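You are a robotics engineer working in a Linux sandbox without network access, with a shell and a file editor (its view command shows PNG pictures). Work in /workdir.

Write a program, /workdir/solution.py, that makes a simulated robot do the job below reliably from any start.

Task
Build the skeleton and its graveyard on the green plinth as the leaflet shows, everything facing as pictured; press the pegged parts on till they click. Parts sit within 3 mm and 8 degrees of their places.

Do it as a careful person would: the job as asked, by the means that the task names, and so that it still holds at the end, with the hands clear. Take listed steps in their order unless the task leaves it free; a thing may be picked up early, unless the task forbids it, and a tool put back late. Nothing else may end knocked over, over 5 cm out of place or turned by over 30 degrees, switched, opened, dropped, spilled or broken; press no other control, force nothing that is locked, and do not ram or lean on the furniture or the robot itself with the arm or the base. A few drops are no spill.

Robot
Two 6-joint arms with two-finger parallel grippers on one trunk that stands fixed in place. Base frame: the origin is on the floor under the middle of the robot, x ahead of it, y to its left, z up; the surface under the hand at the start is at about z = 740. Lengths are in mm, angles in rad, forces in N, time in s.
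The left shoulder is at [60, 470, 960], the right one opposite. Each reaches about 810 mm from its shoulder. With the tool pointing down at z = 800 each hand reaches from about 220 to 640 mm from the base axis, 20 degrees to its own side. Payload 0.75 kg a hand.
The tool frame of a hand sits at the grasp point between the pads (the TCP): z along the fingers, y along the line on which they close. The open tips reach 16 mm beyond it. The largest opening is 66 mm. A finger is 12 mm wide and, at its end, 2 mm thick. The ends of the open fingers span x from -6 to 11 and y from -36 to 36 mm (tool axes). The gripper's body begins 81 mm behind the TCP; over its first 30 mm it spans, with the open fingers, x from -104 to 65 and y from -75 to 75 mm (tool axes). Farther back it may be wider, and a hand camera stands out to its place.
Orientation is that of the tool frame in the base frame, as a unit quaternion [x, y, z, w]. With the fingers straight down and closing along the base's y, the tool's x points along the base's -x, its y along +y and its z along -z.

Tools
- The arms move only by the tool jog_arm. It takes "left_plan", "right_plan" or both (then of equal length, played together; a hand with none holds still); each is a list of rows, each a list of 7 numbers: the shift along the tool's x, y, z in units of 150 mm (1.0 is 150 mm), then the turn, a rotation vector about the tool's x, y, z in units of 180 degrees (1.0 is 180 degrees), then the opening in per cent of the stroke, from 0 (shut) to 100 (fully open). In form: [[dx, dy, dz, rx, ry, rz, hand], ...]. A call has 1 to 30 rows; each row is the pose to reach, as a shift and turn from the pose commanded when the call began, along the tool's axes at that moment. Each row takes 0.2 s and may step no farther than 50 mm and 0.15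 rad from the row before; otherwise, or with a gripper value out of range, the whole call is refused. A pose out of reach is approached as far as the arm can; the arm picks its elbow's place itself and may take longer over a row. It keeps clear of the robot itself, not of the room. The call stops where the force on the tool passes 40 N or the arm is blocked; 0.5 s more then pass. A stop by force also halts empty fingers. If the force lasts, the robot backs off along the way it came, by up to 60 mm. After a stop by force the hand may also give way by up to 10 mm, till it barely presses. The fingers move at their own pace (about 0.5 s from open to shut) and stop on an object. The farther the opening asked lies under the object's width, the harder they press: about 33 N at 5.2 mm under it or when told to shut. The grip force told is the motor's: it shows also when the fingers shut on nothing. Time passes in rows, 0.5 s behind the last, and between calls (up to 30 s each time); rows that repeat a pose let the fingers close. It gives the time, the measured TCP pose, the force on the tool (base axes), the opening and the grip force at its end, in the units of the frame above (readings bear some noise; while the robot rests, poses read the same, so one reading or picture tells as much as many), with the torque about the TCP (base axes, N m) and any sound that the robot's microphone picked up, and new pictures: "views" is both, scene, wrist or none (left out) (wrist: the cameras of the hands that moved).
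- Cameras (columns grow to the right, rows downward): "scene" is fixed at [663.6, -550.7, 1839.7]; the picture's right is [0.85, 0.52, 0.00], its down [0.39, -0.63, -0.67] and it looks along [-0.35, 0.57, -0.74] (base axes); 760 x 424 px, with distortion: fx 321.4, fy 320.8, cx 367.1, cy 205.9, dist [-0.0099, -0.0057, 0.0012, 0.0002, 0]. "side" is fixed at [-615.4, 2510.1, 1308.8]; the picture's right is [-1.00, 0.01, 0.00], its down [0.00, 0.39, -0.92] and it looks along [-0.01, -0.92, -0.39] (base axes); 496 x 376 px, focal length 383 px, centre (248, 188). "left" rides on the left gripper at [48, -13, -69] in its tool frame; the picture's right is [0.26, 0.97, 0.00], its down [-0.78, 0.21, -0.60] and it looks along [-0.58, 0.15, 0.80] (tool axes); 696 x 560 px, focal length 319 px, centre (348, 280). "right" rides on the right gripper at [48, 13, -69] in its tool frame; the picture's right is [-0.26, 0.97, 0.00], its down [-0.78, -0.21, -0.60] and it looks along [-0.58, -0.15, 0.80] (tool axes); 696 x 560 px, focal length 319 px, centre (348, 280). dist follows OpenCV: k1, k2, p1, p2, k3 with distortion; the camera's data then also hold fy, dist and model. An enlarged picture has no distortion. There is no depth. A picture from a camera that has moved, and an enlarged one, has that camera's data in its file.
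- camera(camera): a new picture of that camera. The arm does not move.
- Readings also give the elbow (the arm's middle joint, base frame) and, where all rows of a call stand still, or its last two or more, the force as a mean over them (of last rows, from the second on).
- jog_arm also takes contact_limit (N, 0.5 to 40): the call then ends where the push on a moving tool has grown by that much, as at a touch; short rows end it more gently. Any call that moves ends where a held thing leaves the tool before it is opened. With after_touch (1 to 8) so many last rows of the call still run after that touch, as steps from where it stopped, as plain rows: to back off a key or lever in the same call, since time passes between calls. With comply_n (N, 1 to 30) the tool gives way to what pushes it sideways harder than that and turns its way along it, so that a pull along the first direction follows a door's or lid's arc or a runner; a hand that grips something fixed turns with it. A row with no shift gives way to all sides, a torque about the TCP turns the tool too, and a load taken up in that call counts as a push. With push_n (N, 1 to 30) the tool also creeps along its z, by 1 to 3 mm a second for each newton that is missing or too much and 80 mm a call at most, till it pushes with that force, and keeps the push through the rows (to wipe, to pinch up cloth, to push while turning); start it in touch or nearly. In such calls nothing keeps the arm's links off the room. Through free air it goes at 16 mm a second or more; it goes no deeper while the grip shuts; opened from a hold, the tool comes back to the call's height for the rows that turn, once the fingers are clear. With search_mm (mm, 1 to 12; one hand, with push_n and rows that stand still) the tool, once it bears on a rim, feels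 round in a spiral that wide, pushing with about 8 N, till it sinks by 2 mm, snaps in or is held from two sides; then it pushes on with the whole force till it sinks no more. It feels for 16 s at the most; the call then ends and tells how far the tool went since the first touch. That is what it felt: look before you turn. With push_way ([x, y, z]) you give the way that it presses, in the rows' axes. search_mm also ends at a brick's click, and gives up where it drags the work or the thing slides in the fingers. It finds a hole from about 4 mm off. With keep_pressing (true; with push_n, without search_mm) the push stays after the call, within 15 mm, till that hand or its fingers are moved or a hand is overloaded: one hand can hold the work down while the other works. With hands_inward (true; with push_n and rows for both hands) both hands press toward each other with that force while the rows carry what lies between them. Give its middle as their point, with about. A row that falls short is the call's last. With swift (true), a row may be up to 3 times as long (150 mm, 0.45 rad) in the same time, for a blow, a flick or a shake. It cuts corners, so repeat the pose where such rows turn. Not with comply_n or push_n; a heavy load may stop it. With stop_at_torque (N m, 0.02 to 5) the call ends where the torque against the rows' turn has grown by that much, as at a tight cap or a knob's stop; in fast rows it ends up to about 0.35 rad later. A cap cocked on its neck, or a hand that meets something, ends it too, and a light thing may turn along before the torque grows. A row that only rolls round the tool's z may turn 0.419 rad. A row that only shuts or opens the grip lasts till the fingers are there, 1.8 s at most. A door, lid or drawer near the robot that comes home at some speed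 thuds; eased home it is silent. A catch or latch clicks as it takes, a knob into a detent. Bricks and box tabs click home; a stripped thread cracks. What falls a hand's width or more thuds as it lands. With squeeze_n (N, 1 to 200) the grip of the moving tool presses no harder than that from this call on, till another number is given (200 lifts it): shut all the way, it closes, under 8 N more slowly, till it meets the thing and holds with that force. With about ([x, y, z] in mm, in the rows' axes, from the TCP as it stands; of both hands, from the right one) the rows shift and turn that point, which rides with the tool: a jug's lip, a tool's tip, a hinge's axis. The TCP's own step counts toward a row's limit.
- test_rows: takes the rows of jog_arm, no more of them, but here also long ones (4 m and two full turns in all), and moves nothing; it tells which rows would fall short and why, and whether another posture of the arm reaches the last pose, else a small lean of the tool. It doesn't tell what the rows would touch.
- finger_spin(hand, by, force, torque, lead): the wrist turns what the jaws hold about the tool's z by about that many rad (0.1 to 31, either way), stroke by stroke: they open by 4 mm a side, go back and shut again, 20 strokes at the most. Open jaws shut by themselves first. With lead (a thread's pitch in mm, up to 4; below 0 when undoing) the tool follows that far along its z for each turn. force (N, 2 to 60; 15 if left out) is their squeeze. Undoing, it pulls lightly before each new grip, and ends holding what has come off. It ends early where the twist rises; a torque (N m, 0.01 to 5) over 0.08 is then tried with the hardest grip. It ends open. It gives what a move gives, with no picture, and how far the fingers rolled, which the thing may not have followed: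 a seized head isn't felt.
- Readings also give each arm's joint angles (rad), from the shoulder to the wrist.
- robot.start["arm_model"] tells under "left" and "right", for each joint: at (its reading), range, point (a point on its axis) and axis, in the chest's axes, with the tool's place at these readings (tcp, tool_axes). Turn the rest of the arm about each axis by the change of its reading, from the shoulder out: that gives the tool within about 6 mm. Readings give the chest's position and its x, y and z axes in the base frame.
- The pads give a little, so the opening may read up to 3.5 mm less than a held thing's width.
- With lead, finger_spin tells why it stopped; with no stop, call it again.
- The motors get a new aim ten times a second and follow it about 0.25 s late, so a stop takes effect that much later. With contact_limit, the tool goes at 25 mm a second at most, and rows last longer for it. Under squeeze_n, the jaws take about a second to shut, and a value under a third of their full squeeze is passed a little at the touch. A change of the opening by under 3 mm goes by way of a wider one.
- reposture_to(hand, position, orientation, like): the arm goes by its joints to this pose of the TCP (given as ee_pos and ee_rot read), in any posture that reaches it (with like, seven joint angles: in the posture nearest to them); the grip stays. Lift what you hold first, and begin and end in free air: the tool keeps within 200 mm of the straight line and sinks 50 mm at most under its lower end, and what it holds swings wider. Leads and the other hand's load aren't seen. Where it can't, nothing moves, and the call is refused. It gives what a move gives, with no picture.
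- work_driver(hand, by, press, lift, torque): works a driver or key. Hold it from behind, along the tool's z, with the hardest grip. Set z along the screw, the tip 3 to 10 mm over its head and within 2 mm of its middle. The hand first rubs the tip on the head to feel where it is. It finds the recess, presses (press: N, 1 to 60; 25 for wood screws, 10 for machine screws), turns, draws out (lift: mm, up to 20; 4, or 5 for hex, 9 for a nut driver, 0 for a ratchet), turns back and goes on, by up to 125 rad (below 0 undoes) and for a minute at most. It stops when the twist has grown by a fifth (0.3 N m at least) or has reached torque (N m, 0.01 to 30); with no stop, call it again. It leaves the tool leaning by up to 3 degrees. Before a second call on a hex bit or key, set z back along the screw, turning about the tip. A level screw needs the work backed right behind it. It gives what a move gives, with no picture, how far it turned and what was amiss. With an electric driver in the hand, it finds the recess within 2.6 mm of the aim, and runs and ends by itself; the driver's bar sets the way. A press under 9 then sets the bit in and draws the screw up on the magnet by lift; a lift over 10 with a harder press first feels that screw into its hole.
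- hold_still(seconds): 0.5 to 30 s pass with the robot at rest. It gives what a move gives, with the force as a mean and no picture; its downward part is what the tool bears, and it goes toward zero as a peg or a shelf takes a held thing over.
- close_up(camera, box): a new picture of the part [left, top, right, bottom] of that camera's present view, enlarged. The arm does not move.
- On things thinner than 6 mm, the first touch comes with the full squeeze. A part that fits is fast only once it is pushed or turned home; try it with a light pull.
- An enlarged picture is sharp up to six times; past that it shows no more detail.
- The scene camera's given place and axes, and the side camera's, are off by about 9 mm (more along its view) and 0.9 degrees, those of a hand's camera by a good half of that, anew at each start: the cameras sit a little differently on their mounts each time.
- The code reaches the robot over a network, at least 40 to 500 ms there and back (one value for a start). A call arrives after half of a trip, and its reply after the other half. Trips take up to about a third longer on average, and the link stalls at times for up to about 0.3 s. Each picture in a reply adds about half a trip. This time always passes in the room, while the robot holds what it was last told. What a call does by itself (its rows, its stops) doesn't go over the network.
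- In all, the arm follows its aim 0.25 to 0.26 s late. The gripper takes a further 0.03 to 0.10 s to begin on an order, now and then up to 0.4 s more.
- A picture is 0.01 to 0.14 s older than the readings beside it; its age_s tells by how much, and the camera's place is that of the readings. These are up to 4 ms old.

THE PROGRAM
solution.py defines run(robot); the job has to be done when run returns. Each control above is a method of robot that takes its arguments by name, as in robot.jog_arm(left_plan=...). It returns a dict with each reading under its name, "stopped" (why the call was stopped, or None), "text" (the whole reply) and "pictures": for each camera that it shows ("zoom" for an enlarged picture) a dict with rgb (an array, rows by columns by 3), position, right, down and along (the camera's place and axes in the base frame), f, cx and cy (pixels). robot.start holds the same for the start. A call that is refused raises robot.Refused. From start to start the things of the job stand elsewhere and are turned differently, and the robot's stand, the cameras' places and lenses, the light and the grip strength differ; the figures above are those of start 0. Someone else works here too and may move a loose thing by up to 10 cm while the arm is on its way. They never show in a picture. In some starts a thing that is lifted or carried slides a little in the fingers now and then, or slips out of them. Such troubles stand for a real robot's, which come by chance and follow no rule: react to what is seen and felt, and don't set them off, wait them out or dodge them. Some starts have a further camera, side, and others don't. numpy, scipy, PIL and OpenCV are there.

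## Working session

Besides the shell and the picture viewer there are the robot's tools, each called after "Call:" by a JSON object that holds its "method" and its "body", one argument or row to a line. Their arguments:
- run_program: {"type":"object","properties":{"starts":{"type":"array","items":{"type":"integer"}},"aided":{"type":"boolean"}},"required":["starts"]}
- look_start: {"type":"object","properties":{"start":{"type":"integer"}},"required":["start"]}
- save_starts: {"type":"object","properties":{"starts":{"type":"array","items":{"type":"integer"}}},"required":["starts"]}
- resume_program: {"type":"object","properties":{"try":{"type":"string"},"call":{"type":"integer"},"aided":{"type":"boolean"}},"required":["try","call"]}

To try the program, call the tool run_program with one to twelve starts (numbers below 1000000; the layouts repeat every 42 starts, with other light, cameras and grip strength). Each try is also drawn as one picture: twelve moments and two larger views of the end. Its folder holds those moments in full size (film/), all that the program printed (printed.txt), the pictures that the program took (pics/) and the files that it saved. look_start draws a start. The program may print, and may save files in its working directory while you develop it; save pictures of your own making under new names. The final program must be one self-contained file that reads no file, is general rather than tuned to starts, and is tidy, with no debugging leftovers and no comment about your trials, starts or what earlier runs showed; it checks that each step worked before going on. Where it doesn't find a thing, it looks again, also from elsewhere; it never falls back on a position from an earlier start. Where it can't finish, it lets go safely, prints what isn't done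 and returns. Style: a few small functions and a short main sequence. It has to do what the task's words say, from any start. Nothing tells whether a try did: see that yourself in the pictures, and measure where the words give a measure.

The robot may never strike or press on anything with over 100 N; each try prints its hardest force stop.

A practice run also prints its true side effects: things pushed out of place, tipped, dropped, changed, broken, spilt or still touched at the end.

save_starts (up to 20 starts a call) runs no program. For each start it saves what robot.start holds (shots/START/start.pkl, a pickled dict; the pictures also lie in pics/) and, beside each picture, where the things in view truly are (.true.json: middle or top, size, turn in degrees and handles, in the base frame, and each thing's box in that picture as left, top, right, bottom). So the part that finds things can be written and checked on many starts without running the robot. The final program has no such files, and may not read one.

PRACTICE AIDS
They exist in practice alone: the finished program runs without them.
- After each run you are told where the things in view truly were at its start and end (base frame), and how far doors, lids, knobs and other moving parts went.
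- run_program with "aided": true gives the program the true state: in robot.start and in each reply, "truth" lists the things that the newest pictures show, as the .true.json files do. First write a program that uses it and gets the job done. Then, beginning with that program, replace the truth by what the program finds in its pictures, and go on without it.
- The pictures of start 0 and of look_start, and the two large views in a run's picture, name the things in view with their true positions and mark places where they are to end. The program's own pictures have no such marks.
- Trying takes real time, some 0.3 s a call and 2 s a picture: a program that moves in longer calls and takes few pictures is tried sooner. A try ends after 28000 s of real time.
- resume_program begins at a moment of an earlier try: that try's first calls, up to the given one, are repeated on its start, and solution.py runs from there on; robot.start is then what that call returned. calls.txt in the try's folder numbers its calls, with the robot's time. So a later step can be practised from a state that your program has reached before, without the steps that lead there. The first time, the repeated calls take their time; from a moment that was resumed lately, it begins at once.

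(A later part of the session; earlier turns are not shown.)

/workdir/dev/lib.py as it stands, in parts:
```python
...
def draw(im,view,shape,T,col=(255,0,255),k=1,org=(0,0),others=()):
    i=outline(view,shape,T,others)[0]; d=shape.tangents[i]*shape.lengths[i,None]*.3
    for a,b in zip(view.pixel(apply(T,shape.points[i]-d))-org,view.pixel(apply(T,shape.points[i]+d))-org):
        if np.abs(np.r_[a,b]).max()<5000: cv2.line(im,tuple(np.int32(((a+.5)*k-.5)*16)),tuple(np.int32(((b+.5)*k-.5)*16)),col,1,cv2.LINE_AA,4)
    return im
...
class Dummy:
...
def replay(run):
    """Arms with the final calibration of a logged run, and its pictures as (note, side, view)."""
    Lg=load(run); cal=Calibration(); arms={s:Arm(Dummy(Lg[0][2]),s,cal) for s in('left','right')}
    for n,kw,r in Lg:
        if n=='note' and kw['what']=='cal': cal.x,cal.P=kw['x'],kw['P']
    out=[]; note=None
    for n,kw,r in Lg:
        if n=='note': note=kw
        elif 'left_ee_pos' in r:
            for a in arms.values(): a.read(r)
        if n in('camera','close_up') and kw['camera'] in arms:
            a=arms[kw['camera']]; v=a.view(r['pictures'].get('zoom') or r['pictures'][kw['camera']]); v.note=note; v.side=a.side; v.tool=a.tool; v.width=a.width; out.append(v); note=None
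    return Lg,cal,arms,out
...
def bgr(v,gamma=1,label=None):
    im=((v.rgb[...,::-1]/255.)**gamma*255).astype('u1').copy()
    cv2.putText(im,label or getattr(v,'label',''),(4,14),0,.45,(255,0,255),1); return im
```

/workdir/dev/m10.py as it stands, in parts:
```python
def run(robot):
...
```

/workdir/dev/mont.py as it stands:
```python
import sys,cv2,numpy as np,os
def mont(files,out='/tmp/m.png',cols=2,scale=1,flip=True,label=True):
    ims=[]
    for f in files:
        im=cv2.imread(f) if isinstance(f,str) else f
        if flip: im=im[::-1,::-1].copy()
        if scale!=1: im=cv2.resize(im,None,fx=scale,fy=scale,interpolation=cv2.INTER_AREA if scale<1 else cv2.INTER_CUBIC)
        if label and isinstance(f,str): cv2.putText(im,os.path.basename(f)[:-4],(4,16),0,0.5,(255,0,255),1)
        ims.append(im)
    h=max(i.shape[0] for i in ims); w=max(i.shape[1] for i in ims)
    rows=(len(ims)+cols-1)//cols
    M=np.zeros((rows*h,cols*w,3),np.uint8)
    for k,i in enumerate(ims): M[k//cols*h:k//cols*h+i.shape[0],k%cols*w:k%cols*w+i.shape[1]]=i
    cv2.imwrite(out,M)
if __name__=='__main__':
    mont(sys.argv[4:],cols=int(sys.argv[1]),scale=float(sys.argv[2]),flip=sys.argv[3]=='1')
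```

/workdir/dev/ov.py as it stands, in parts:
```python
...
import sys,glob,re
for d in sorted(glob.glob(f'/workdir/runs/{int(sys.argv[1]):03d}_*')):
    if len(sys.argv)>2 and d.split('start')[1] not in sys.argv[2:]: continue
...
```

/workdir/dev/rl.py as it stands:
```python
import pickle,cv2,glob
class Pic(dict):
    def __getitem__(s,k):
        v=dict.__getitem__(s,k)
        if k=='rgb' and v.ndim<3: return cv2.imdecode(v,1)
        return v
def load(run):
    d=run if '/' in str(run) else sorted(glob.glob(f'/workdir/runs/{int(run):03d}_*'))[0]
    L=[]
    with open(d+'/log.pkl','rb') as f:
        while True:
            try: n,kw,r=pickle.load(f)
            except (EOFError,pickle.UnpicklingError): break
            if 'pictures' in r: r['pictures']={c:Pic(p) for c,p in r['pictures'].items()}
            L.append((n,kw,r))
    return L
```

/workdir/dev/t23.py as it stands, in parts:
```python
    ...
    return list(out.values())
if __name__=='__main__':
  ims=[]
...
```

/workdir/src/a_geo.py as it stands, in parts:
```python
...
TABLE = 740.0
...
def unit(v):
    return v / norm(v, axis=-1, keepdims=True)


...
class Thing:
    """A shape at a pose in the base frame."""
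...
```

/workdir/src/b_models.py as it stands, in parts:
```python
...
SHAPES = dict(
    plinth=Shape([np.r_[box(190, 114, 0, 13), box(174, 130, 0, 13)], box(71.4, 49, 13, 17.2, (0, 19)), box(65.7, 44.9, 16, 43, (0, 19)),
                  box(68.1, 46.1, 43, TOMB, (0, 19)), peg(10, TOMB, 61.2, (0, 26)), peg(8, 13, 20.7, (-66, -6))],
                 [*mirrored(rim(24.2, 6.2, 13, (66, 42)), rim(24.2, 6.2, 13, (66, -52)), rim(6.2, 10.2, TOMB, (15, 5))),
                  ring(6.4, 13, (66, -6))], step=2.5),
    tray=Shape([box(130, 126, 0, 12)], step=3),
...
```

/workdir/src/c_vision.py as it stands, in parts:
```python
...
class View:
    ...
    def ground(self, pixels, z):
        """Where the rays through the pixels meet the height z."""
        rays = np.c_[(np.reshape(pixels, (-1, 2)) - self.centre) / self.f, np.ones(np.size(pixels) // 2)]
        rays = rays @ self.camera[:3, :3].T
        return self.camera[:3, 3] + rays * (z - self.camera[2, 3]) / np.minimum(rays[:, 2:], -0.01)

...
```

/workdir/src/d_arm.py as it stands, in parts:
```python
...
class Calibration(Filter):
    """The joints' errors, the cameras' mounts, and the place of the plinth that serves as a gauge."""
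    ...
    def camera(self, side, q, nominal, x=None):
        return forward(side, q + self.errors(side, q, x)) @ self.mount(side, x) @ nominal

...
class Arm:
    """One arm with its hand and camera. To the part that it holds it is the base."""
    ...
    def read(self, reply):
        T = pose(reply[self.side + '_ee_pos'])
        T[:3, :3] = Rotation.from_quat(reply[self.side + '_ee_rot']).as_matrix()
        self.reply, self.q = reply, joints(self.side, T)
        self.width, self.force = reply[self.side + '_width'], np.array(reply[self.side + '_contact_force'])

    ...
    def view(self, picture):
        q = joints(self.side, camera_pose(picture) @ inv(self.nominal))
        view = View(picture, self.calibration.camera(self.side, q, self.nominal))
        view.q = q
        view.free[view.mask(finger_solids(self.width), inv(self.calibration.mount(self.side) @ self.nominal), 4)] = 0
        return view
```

```bash
cd /workdir/dev; rm -f /tmp/m.png; cat > fits.py <<'P'
from lib import *
def measures(run):
    """All hand pictures of a run, with the notes made after each and the label of the step."""
    Lg=load(run); cal=Calibration()
    base=Lg[0][2]
    if 'left' not in base['pictures']: base['pictures']={s:[r['pictures'][s] for n,kw,r in Lg if n=='camera' and kw['camera']==s][0] for s in('left','right')}
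    arms={s:Arm(Dummy(base),s,cal) for s in('left','right')}
    out=[]; step='survey'
    class Lazy:
        def __getattr__(s,k):
            if '_v' not in s.__dict__:
                a=s.arm; a.width=s.width; s.__dict__['_v']=a.view(s.pic)
            return getattr(s.__dict__['_v'],k)
    for n,kw,r in Lg:
        if n=='note':
            if kw['what']=='cal': cal.x,cal.P=kw['x'],kw['P']
            if kw['what']=='state':
                step=kw['label']
                for a,s in zip(arms.values(),kw['state'][2]): a.nominal=s[-1]
            if out and kw['what']!='state': out[-1].notes.append(kw)
        elif 'left_ee_pos' in r:
            for a in arms.values(): a.read(r)
        if n in('camera','close_up') and kw['camera'] in arms:
            a=arms[kw['camera']]; v=Lazy(); v.arm=a; v.pic=r['pictures'].get('zoom') or r['pictures'][kw['camera']]; v.notes=[]; v.side=a.side; v.q0=a.q; v.width=a.width; v.step=step; v.truth=r.get('truth'); out.append(v)
    return out
def shown(v,lines=True,k=.5,gamma=.8,label=' '):
    im=cv2.resize(bgr(v,gamma,' '),None,fx=k,fy=k,interpolation=cv2.INTER_AREA)
    F=[n for n in v.notes if n['what'] in('fit','placed')]
    if lines:
        for n,c in zip(F,((0,255,255),(255,0,255))): draw(im,v,SHAPES[n['name']],n['T'],c,k,others=[Thing(SHAPES[m['name']],m['T']) for m in F if m is not n])
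    im=im[::-1,::-1].copy(); cv2.putText(im,label,(4,14),0,.45,(0,255,0),1)
    return im
if __name__=='__main__':
    # fits.py 033_start2 gravestone [indices]
    ims=[]
    for a in sys.argv[1:]:
        run,step,*idx=a.split(':')
        V=[v for v in measures('/workdir/runs/'+run.replace('_','_start')) if v.step==step]
        if not idx: print(a,[f"{i}{v.side[0]}"+''.join(n['name'][:2] for n in v.notes if 'name' in n) for i,v in enumerate(V)][:60]); continue
        ims+=[shown(V[int(i.strip('r'))],'r' not in i,label=f'{run} {step} {i}') for i in idx[0].split(',')]
    if ims: mont(ims,cols=4,flip=False)
P
python fits.py 033_2:gravestone:5,6,7 033_1:raven:5,6,7 033_1:candle:6,7,8,9 033_3:backbone:5,6
```

```text
(no output)
```

View /tmp/m.png

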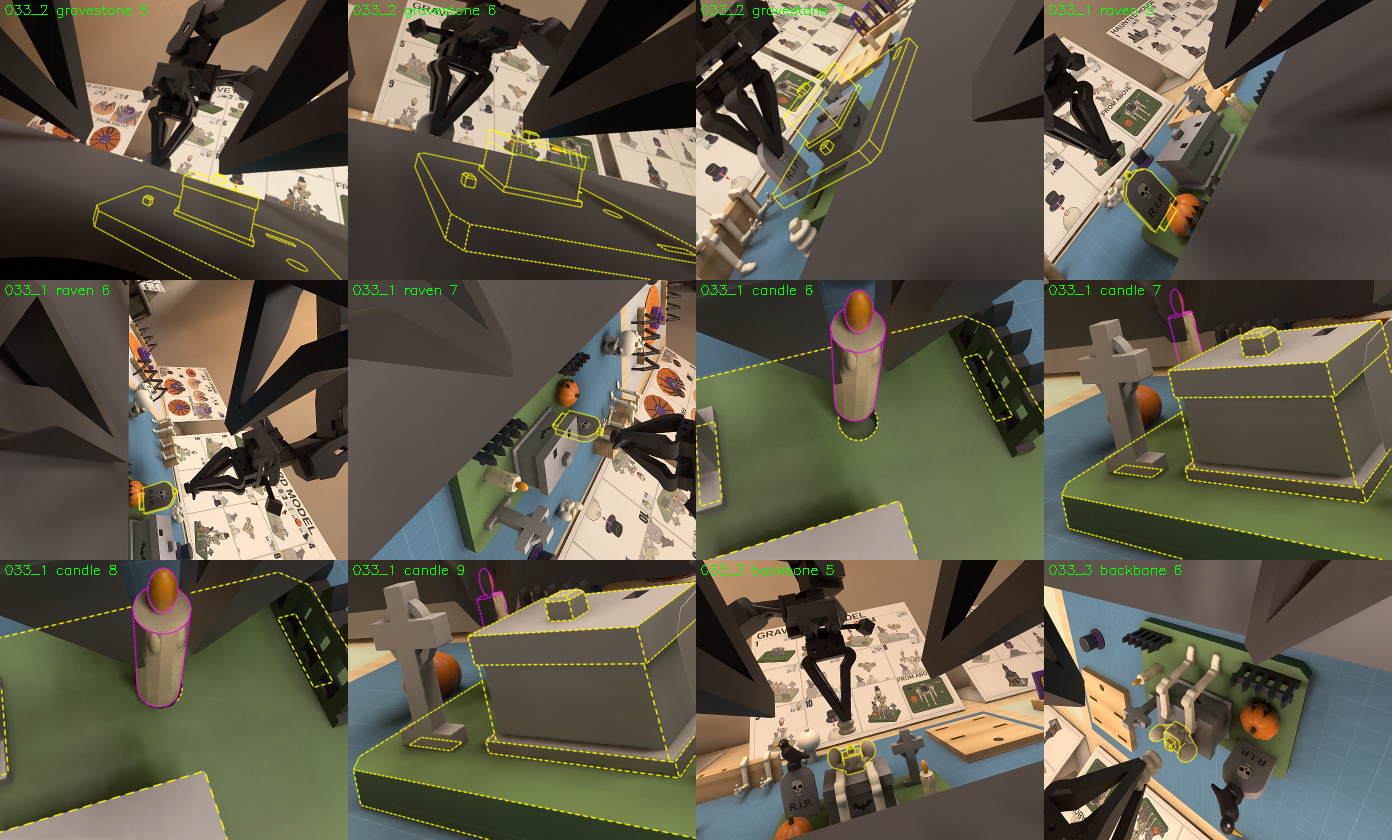

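```bash
cd /workdir/dev; python - <<'P'
from fits import *
def px(x,y): return np.array([695-2*x,559-2*y],float)
obs=[('033_start2','gravestone',5,[(20,124),(330,217)]),('033_start2','gravestone',6,[(360-348,115),(680-348,188)]),('033_start2','gravestone',7,[(945-696,20),(812-696,260)]),
('033_start1','raven',5,[(1150-1044,260),(1275-1044,50)]),('033_start1','raven',6,[(129,20),(127,260)]),('033_start1','raven',7,[(380-348,540-280),(620-348,305-280)]),('033_start3','backbone',5,[(870-696,830-560),(1030-696,778-560)])]
A=[];b=[];cache={}
for run,step,i,pts in obs:
    V=cache.setdefault(run,None) or measures('/workdir/runs/'+run); cache[run]=V
    v=[v for v in V if v.step==step][i]; eye=v.camera[:3,3]
    for p in pts:
        g=v.ground(px(*p),TABLE)[0]; d=unit((g-eye)[[0,2]]); n=np.array([-d[1],d[0]]); A.append(n); b.append(n@eye[[0,2]]); print(run,step,i,eye.round(),g.round())
x=np.linalg.lstsq(np.array(A),np.array(b),rcond=None)[0]; print(x,np.array(A)@x-b)
P
```

```text
033_start2 gravestone 5 [107. -18. 844.] [849. 999. 740.]
033_start2 gravestone 5 [107. -18. 844.] [ 866. -383.  740.]
033_start2 gravestone 6 [110. 111. 847.] [781. 140. 740.]
033_start2 gravestone 6 [110. 111. 847.] [ 747. -847.  740.]
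033_start2 gravestone 7 [ 73. 321. 896.] [ 248. -277.  740.]
033_start2 gravestone 7 [ 73. 321. 896.] [355. 100. 740.]
033_start1 raven 5 [ 90.  97. 896.] [343.  66. 740.]
033_start1 raven 5 [ 90.  97. 896.] [ 331. -294.  740.]
033_start1 raven 6 [ 88. -39. 892.] [ 316. 1011.  740.]
033_start1 raven 6 [ 88. -39. 892.] [312. -22. 740.]
033_start1 raven 7 [  56. -257.  940.] [ 270. -187.  740.]
033_start1 raven 7 [  56. -257.  940.] [268. 300. 740.]
033_start3 backbone 5 [ 75. -31. 898.] [312. -33. 740.]
033_start3 backbone 5 [ 75. -31. 898.] [ 316. -212.  740.]
[163.86 839.07] [ 3.24  3.06  0.81  1.27 18.09 -5.78 -9.35 -7.4  -1.8  -0.97  0.06  0.68 -0.03 -0.91]
```

```bash
cd /workdir; awk '/===== ARM/,0' runs/033_start1/out.txt | cut -c1-200 | grep -v refused | head -34; awk '/===== RIBCAGE/,0' runs/033_start4/out.txt | cut -c1-170 | grep  'plan\|measure\|press\|watch' | head -20
```

```text
===== ARM call 1020 real 1960
  plan arm left cost 5.49 tilt 5 w 8 from [486.8 153.6] goal [357.8 -32.7   1.6]
  locate rack 0.65 8.22 [ 0.6  0.7 -0.8 -0.2  1.3  0.1]
  sighted arm 0.45 [-1.8  0.1  0.4 -0.7  0.1  0.2]
  sighted arm 0.43 [ 0.  -0.4  0.5 -0.7  0.2 -0.3]
  width 6.8 8 [-0.5  0.  -0.2]
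  feel 0.62 0.62 7.89 7.91 [-1.8  0.3  1.9 -0.3  0.   0.7]
  lock left 0.7 3177.94 [-1.   0.6  0.4 -0.  -0.1  0. ]
  watch 0.18 270 [ 1.   0.  -0.3] [ 1.8 -0.9  1.7 -1.4  1.5 -1.7]
  lock right 0.68 3836.1 [ 1.8  0.1 -1.   0.3  0.3 -0.3]
  measure [ 1.2  0.1 23.1  0.1 -0.4  0.8] dH [-0.7  0.1 -0.   0.1 -0.3 -0.9] dB [-0.2 -0.1 -0.1] [-0.2  0.  -0.2] 0.69 0.78 0.37! 0.62 0.65 0.75
    aimed 6 [-2.5 -1.5 29.9] 1.05
  measure [-3.3 -2.6 29.5 -1.   0.8  0.2] dH [ 0.6 -0.9  0.3  0.4  0.1 -0.4] dB [ 0.1 -0.1  0.1] [-0.1 -0.1  0.1] 0.69 0.77 0.58 0.62 0.66 0.76
    aimed 5 [-0.6 -1.  28.3] 0.74
    dip 0 [-0.3 -1.2 10.3]
    dip 4 [0.7 0.3 5.7]
  measure [ 0.3  0.2  5.5  0.4 -2.2 -0. ] dH [-0.4  0.1  0.2 -0.2 -0.3 -0.3] dB [ 0.2 -0.7  0. ] [-0.  -0.4 -0.2] 0.69 0.79 0.36! 0.59 0.63 0.71
    press 2 [ 0.7 -0.6 -0.1  0.3 -2.8 -0. ] [0.2 0.5 3. ] 6.8
  measure [-5.1  3.   2.4  1.  -1.6  0.3] dH [ 5.   2.7 -0.2 -0.9  1.2 -0.8] dB [-0.4 -1.4 -0.1] [-0.3 -1.4 -0.1] 0.70 0.78 0.44 0.60 0.62 0.70!
  TROUBLE in insert: the arm and its seat cannot be made out
  watch 0.44 270 [ 0.8  0.5 -0.3] [ 1.7 -1.2  2.  -1.4  1.2  0.7]
  lock right 0.68 2893.59 [ 0.1 -2.2  0.8 -0.1  0.4  0. ]
  measure [-6.1 -1.3 16.5  0.2 -0.   0. ] dH [ 4.3 -1.7  4.1  0.1  0.4 -0.4] dB [ 0.2 -1.1 -0.1] [-0.3 -0.4 -0.3] 0.69 0.77 0.42 0.65 0.70 0.75!
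  TROUBLE in insert: the arm and its seat cannot be made out
  watch 0.61 270 [ 0.7 -0.4 -0.5] [ 1.6 -0.4  0.6 -1.1  1.9 -2.2]
  lock right 0.73 3038.62 [ 1.7  1.8 -0.4  0.2 -0.2 -0.2]
  measure [ 0.9  1.  20.5  0.2 -0.4  0.1] dH [0. 0. 0. 0. 0. 0.] dB [-0.2  0.4  0. ] [-0.3  0.3 -0.4] 0.70 0.78 0.47! 0.65 0.70 0.31!
  TROUBLE in insert: the arm and its seat cannot be made out
TROUBLE Trouble('the arm would not go in')
TROUBLE Trouble('there is no free way for the arm')
TROUBLE Trouble('there is no free way for the arm')
TROUBLE Trouble('there is no free way for the arm')
TROUBLE Trouble('there is no free way for the arm')
TROUBLE Trouble('there is no free way for the arm')
  plan ribcage left cost 0.0 tilt 0 w 33 from [394.9 261.3] goal [327.  -24.1   1.6]
  watch 0.21 270 [ 1.   0.  -0.3] [ 1.9 -0.8  1.8 -1.4  1.4 -2.2]
  watch 0.48 270 [ 0.7 -0.4 -0.5] [ 1.7 -0.3  0.5 -1.1  1.9 -2.2]
  measure [ 0.3 -2.  21.7 -1.2  0.2 -0.4] dH [-0.2 -0.9 -1.1  0.9  0.   0.1] dB [ 0.8  0.3 -1.5] [ 0.6  0.8 -0.5] 0.67 0.64 0.67 0.52 0.68 0.65
  measure [-0.5  0.1  9.3 -0.3  0.4 -0. ] dH [ 1.   0.4 -0.1  0.1  0.3  0. ] dB [ 0.9  0.1 -0. ] [ 0.4  0.2 -0.5] 0.67 0.74 0.67 0.50 0.62 0.62
  measure [ 1.9  1.1  3.5 -0.1 -0.4  0. ] dH [-0.6 -0.5 -0.  -0.  -0.1  0.1] dB [-0.1  0.3  0.2] [ 0.1  0.3 -0.5] 0.66 0.67 0.69 0.48 0.61 0.63
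  measure [-0.4  0.3  9.4 -0.5  0.4 -0.1] dH [-0.   0.1 -0.3 -0.   0.   0. ] dB [-0.5  0.1 -0.2] [-0.2  0.5  0.2] 0.66 0.64 0.68 0.50 0.61 0.61
  measure [-1.2 -2.1  7.2 -0.2  0.2  0. ] dH [-0.2  0.1  0.3  0.1 -0.3 -0. ] dB [-1.3 -0.5  0.5] [-0.2 -0.   0. ] 0.66 0.57! 0.67 0.48 0.62 0.62
  measure [-0.4 -0.8  9.2 -0.1  0.1 -0.2] dH [-0.3  0.1  0.2  0.1 -0.1  0.1] dB [-0.3 -0.4  0.3] [ 0.1 -0.1  0.2] 0.67 0.68! 0.69 0.49 0.62 0.61
  measure [ 0.6  0.5  2.3  0.1 -0.7 -0.3] dH [ 0.3 -0.1 -0.1  0.1 -0.  -0. ] dB [-0.8  0.1 -0.3] [-0.9  0.1 -0.3] 0.66 0.67 0.69 0.49 0.65 0.63
    press 2 [-0.  -0.3  0.7  0.1 -0.4 -0.3] [ 2.3 -4.3  4.8] 31.0
  measure [-0.  -0.3  0.5  0.3 -0.3 -0.2] dH [-0.2  0.1 -0.  -0.1  0.2  0. ] dB [-0.6 -0.3  0.2] [-0.4  0.  -0.1] 0.66 0.74! 0.69 0.47 0.57 0.60
  plan ribcage left cost 0.0 tilt 0 w 33 from [327.3 -21.9] goal [327.3 -21.9   1.6]
```

```bash
cd /workdir/dev; rm -f /tmp/m.png; python fits.py 033_1:arm:0,2,3,6,7,10,11,12 033_4:leg:r6,r7 033_0:cross:2,r2
```

```text
(no output)
```

View /tmp/m.png

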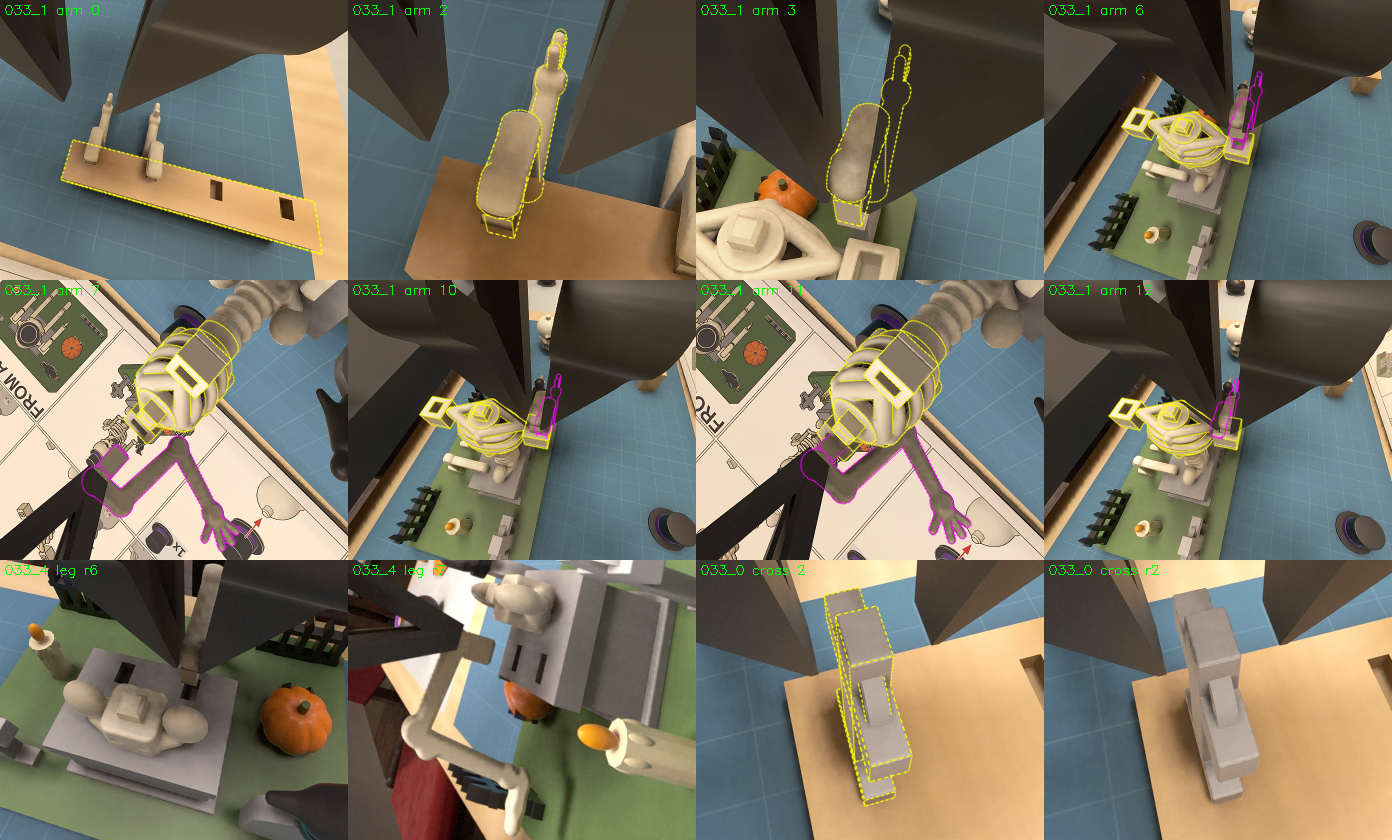

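```bash
cd /workdir/dev; python - <<'P'
from fits import *
Lg=load('/workdir/runs/033_start0')
for n,kw,r in Lg[-20:-5]:
    if n=='jog_arm': print(n,len(kw.get('right_plan',kw.get('left_plan'))),r['clock'],np.round(r['right_ee_pos']),r['right_width'],r['right_grip_force'])
    if n=='jog_arm' and r['stopped']: print(r['text']); print(np.array(kw['right_plan'])[::2].round(2))
P
rm -f /tmp/m.png; ls /workdir/runs/033_start0/pics | tail -3; python mont.py 2 1 0 /workdir/runs/033_start0/film/11_788s.png /workdir/runs/033_start0/pics/$(ls /workdir/runs/033_start0/pics | grep scene.png | tail -1)
```

```text
jog_arm 8 753.3 [ 485. -337.  828.] 21.4 0.1
jog_arm 9 756.8 [ 485. -337.  804.] 21.4 0.1
jog_arm 4 758.7 [ 488. -336.  807.] 21.4 0.1
jog_arm 4 760.5 [ 485. -337.  805.] 21.4 0.1
jog_arm 3 762.2 [ 485. -336.  805.] 7.1 32.9
jog_arm 11 765.5 [ 485. -336.  821.] 7.1 32.9
jog_arm 27 772.5 [349. -79. 854.] 0.0 23.7
clock: 772.5
left_ee_pos: [325.3, 396.8, 1031.4]
left_ee_rot: [-0.038, 0.999, -0.029, -0.007]
left_contact_force: [-0.8, -0.6, 0.0]
left_wrist_torque: [0.04, 0.01, -0.02]
left_width: 65.8
left_grip_force: 0.1
left_joint angles: [0.225, -0.272, 0.0, 1.958, 0.061, 1.456, 0.293]
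left_elbow: [36.9, 475.0, 1265.1]
right_ee_pos: [349.1, -78.8, 853.6]
right_ee_rot: [0.703, 0.71, 0.025, -0.006]
right_contact_force: [-0.7, -0.5, -0.1]
right_wrist_torque: [-0.01, -0.07, 0.0]
right_width: 0.0
right_grip_force: 23.7
right_joint angles: [0.93, 0.548, 0.0, 1.48, 0.009, 1.063, 2.487]
right_elbow: [184.0, -304.1, 1185.0]
right joints allow a turn about the tool's z of: [0.524, -5.411]
chest position: [0.1, -0.0, 959.9]
chest axes: [[1.0, 0.0, 0.0], [0.0, 1.0, 0.0], [0.0, 0.0, 1.0]]
stopped in row 27 (right hand): the held thing left the tool; the commanded pose is now the measured one
[[ 0.01  0.03 -0.1  -0.    0.    0.    0.  ]
 [ 0.02  0.03 -0.39 -0.    0.    0.    0.  ]
 [ 0.02  0.04 -0.61 -0.    0.    0.    0.  ]
 [ 0.02  0.04 -0.66 -0.    0.    0.    0.  ]
 [ 0.37 -0.05 -0.6   0.    0.   -0.    0.  ]
 [ 0.81 -0.22 -0.6   0.    0.   -0.    0.  ]
 [ 1.22 -0.46 -0.6   0.01  0.01 -0.    0.  ]
 [ 1.6  -0.76 -0.6   0.01  0.01 -0.01  0.  ]
 [ 1.73 -0.9  -0.61  0.01  0.01 -0.01  0.  ]
 [ 1.73 -0.93 -0.52  0.01  0.01 -0.01  0.  ]
 [ 1.72 -0.95 -0.27  0.01  0.01 -0.01  0.  ]
 [ 1.72 -0.95 -0.18  0.01  0.01 -0.01  0.  ]
 [ 1.72 -0.95 -0.17  0.01  0.01 -0.01  0.  ]
 [ 1.72 -0.92 -0.21  0.01  0.01 -0.01  0.  ]]
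jog_arm 3 774.3 [349. -79. 854.] 16.1 0.0
jog_arm 11 777.5 [352. -76. 906.] 16.1 0.1
407_zoom.png
422_scene.json
422_scene.png
```

View /tmp/m.png

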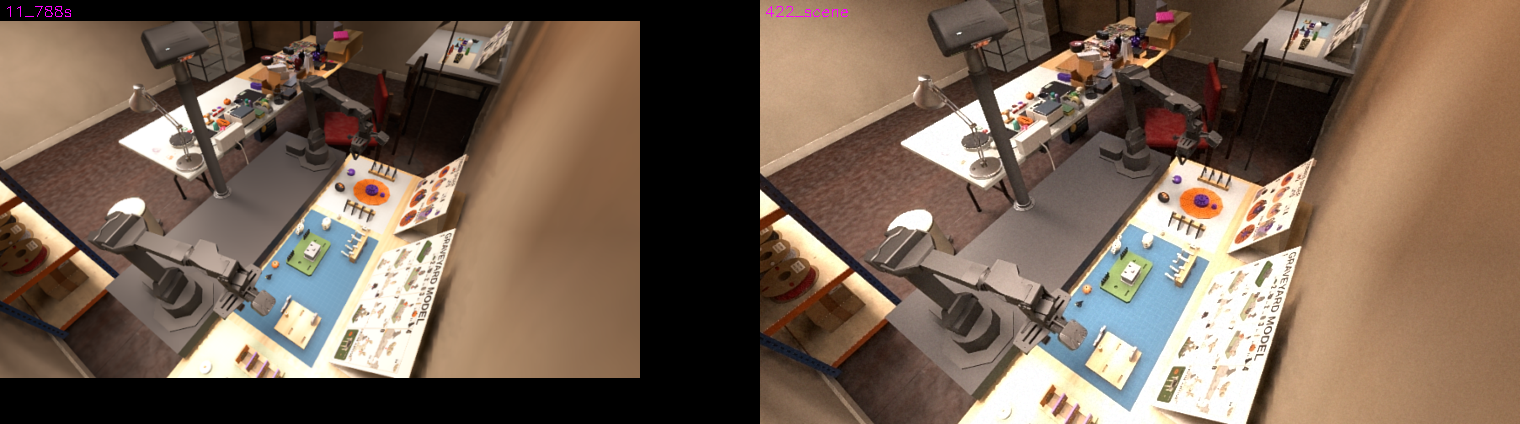

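```bash
cd /workdir; awk '/===== BACKBONE/,0' runs/033_start3/out.txt | awk '/heard: snap/,0' | grep refused | head -4 | cut -c1-120;  awk '/===== RIBCAGE/,0' runs/033_start4/out.txt | awk '/heard: snap/,0' | grep refused | head -3| cut -c1-120; awk '/===== ARM/,0' runs/033_start1/out.txt | awk '/would not go/,0' | grep refused | head -3| cut -c1-120; grep -h 'plan\|=====' runs/033_start4/out.txt | cut -c1-100; grep -h -A3 'Lost(pumpkin' -B6 runs/033_start1/out.txt | cut -c1-140; cd dev; python - <<'P'
from fits import *
Lg=load('/workdir/runs/033_start1')
k=[i for i,(n,kw,r) in enumerate(Lg) if n=='note' and kw.get('label')=='arm'][0]
np.set_printoptions(precision=3)
c=0
for n,kw,r in Lg[k:]:
    if n=='jog_arm' and 'left_plan' in kw and r['left_width']<8:
        c+=1
        if 2<c<16: print(len(kw['left_plan']),np.round(r['left_ee_pos'],1),np.array(r['left_joint angles']),np.round(np.array(kw['left_plan'][-1][:3])*150,1))
P
```

```text
   refused row 11: the arm would meet the other arm; short by 33.0 mm and 0.175 r
   refused row 10: the arm would meet the other arm; short by 20.0 mm and 0.087 r
   refused row 11: the arm would meet the other arm; short by 33.0 mm and 0.157 r
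   refused row 14: the arm would meet the robot's body; short by 46.0 mm and 0.0 
   refused row 11: the arm would meet the other arm; short by 34.0 mm and 0.192 r
   refused row 11: the arm would meet the other arm; short by 30.0 mm and 0.157 r
   refused row 10: the arm would meet the other arm; short by 37.0 mm and 0.175 r
   refused row 10: the arm would meet the other arm; short by 27.0 mm and 0.157 r
   refused row 12: the arm would meet the other arm; short by 32.0 mm and 0.175 r
   refused row 11: the arm would meet the other arm; short by 18.0 mm and 0.087 r
  plan pelvis right cost 1.32 tilt 0 w 18 from [327.5 -77.5] goal [ 323.8 -184.2    0. ]
  plan raven left cost 1.58 tilt 0 w 15 from [355.1 -12.7] goal [340.8 144.8   0. ]
  plan plinth right cost 2.8 tilt 20 w 46 from [487.5 -59.4] goal [310.  -20.   -1.6]
===== FENCE call 232 real 490
  plan fence right cost 0.0 tilt 0 w 6 from [ 479.8 -215.3] goal [259.   50.5   1.6]
===== FENCE call 284 real 572
  plan fence right cost 0.0 tilt 0 w 6 from [ 478.2 -293.4] goal [258.  -84.1  -1.6]
===== CROSS call 332 real 643
  plan cross right cost 0.0 tilt 0 w 8 from [ 533.7 -292.7] goal [350.8 -85.5  -1.6]
===== GRAVESTONE call 469 real 843
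  plan gravestone right cost 0.92 tilt 5 w 8 from [ 533.9 -216.8] goal [349.2  48.3  -1.6]
===== CANDLE call 710 real 1239
  plan candle right cost 0.0 tilt 0 w 12 from [ 435.2 -255.3] goal [295.7 -99.1  -1.6]
===== PUMPKIN call 777 real 1374
  plan pumpkin right cost 3.14 tilt -5 w 33 from [ 596.2 -358.3] goal [298.   34.7  -1.6]
===== RAVEN call 834 real 1491
  plan raven left cost 0.0 tilt 0 w 15 from [342.1 143.4] goal [346.3  34.7  -1.6]
===== PELVIS call 898 real 1636
  plan pelvis right cost 0.25 tilt 0 w 18 from [ 324.9 -183.5] goal [331.  -26.8  -1.6]
===== LEG call 965 real 1779
  plan leg left cost 3.42 tilt 0 w 8 from [541.2 174.7] goal [308.4 -14.1   3.1]
===== LEG call 1018 real 1862
  plan leg left cost 3.42 tilt 0 w 8 from [540.9 211.5] goal [307.7 -41.2   3.1]
===== BACKBONE call 1098 real 2006
  plan backbone left cost 0.0 tilt 0 w 20 from [478.5 250.7] goal [328.6 -26.8  -1.6]
===== RIBCAGE call 1158 real 2101
  plan ribcage left cost 0.0 tilt 0 w 33 from [394.9 261.3] goal [327.  -24.1   1.6]
  plan ribcage left cost 0.0 tilt 0 w 33 from [327.3 -21.9] goal [327.3 -21.9   1.6]
  measure [ 0.5 -0.3  7.2 -1.  -0.1 -0.8] dH [-0.2 -0.2  0.2  0.1 -0.3  0. ] dB [ 0.1 -0.2 -0.1] [ 0.1  0.1 -0. ] 0.66 0.95! 0.78 0.52 0.49 
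    press 2 [ 0.5 -0.6  0.3 -1.  -0.2 -0.9] [0.2 0.4 0.6] 10.8
  measure [ 0.2 -0.7  0.4 -1.  -0.1 -0.9] dH [-0.  -0.1 -0.   0.1  0.1 -0. ] dB [ 0.3 -0.1 -0.2] [ 0.5 -0.2  0. ] 0.67 0.95! 0.83 0.53 0.48 
===== PUMPKIN call 566 real 948
  plan pumpkin right cost 2.83 tilt -5 w 33 from [ 278.4 -176.8] goal [296.7  32.   -1.6]
  locate pumpkin 0.0 0.0 [0. 0. 0. 0. 0. 0.]
TROUBLE Lost(pumpkin)
  sight [ 186.9 -169. ] pum 0.87/93
found pumpkin [ 192.  -174.6  741.3    0.    -0.1    2. ]
  plan pumpkin right cost 5.82 tilt -25 w 33 from [ 192.  -174.6] goal [ 278.1 -189.9   -0.8]
30 [430.8  57.7 963.6] [ 0.846  0.707  0.     0.82  -0.024  1.541  0.08 ] [ -32.8   97.7 -151.9]
29 [357.4 -26.9 944.1] [1.014 0.871 0.    0.583 0.052 1.621 2.562] [  -3.8 -109.1   14.8]
8 [360.6 -28.  922. ] [1.011 0.871 0.    0.654 0.049 1.545 2.562] [-1.  -1.9 20. ]
4 [360.2 -28.2 921.7] [1.011 0.871 0.    0.656 0.052 1.545 2.562] [ 0.1  0.1 -1.2]
4 [360.5 -27.6 923.9] [1.011 0.869 0.    0.653 0.049 1.55  2.562] [ 0.1  0.  -1.3]
10 [360.  -28.2 915.2] [1.011 0.864 0.    0.691 0.054 1.511 2.545] [-0.1 -0.4 10.1]
7 [361.2 -29.9 918.4] [1.011 0.864 0.    0.681 0.054 1.511 2.545] [ 0.4 -0.3 -0.3]
7 [360.6 -28.9 919.7] [1.011 0.864 0.    0.675 0.054 1.524 2.545] [ 1.  -0.5 -3. ]
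7 [363.  -31.1 925.2] [1.011 0.864 0.    0.658 0.051 1.525 2.545] [ 0.6 -0.3 -1.4]
7 [361.8 -30.7 930.3] [1.011 0.866 0.    0.637 0.051 1.546 2.545] [ 1.5 -0.8 -5.2]
7 [361.8 -31.  930.6] [1.011 0.866 0.    0.635 0.051 1.546 2.545] [ 1.1 -0.4 -5.2]
7 [361.7 -30.8 930.4] [1.011 0.866 0.    0.637 0.051 1.546 2.545] [-0.3  0.2 -0.3]
7 [361.9 -31.  930.6] [1.011 0.866 0.    0.637 0.051 1.546 2.545] [-0.2  0.1  0.2]
```

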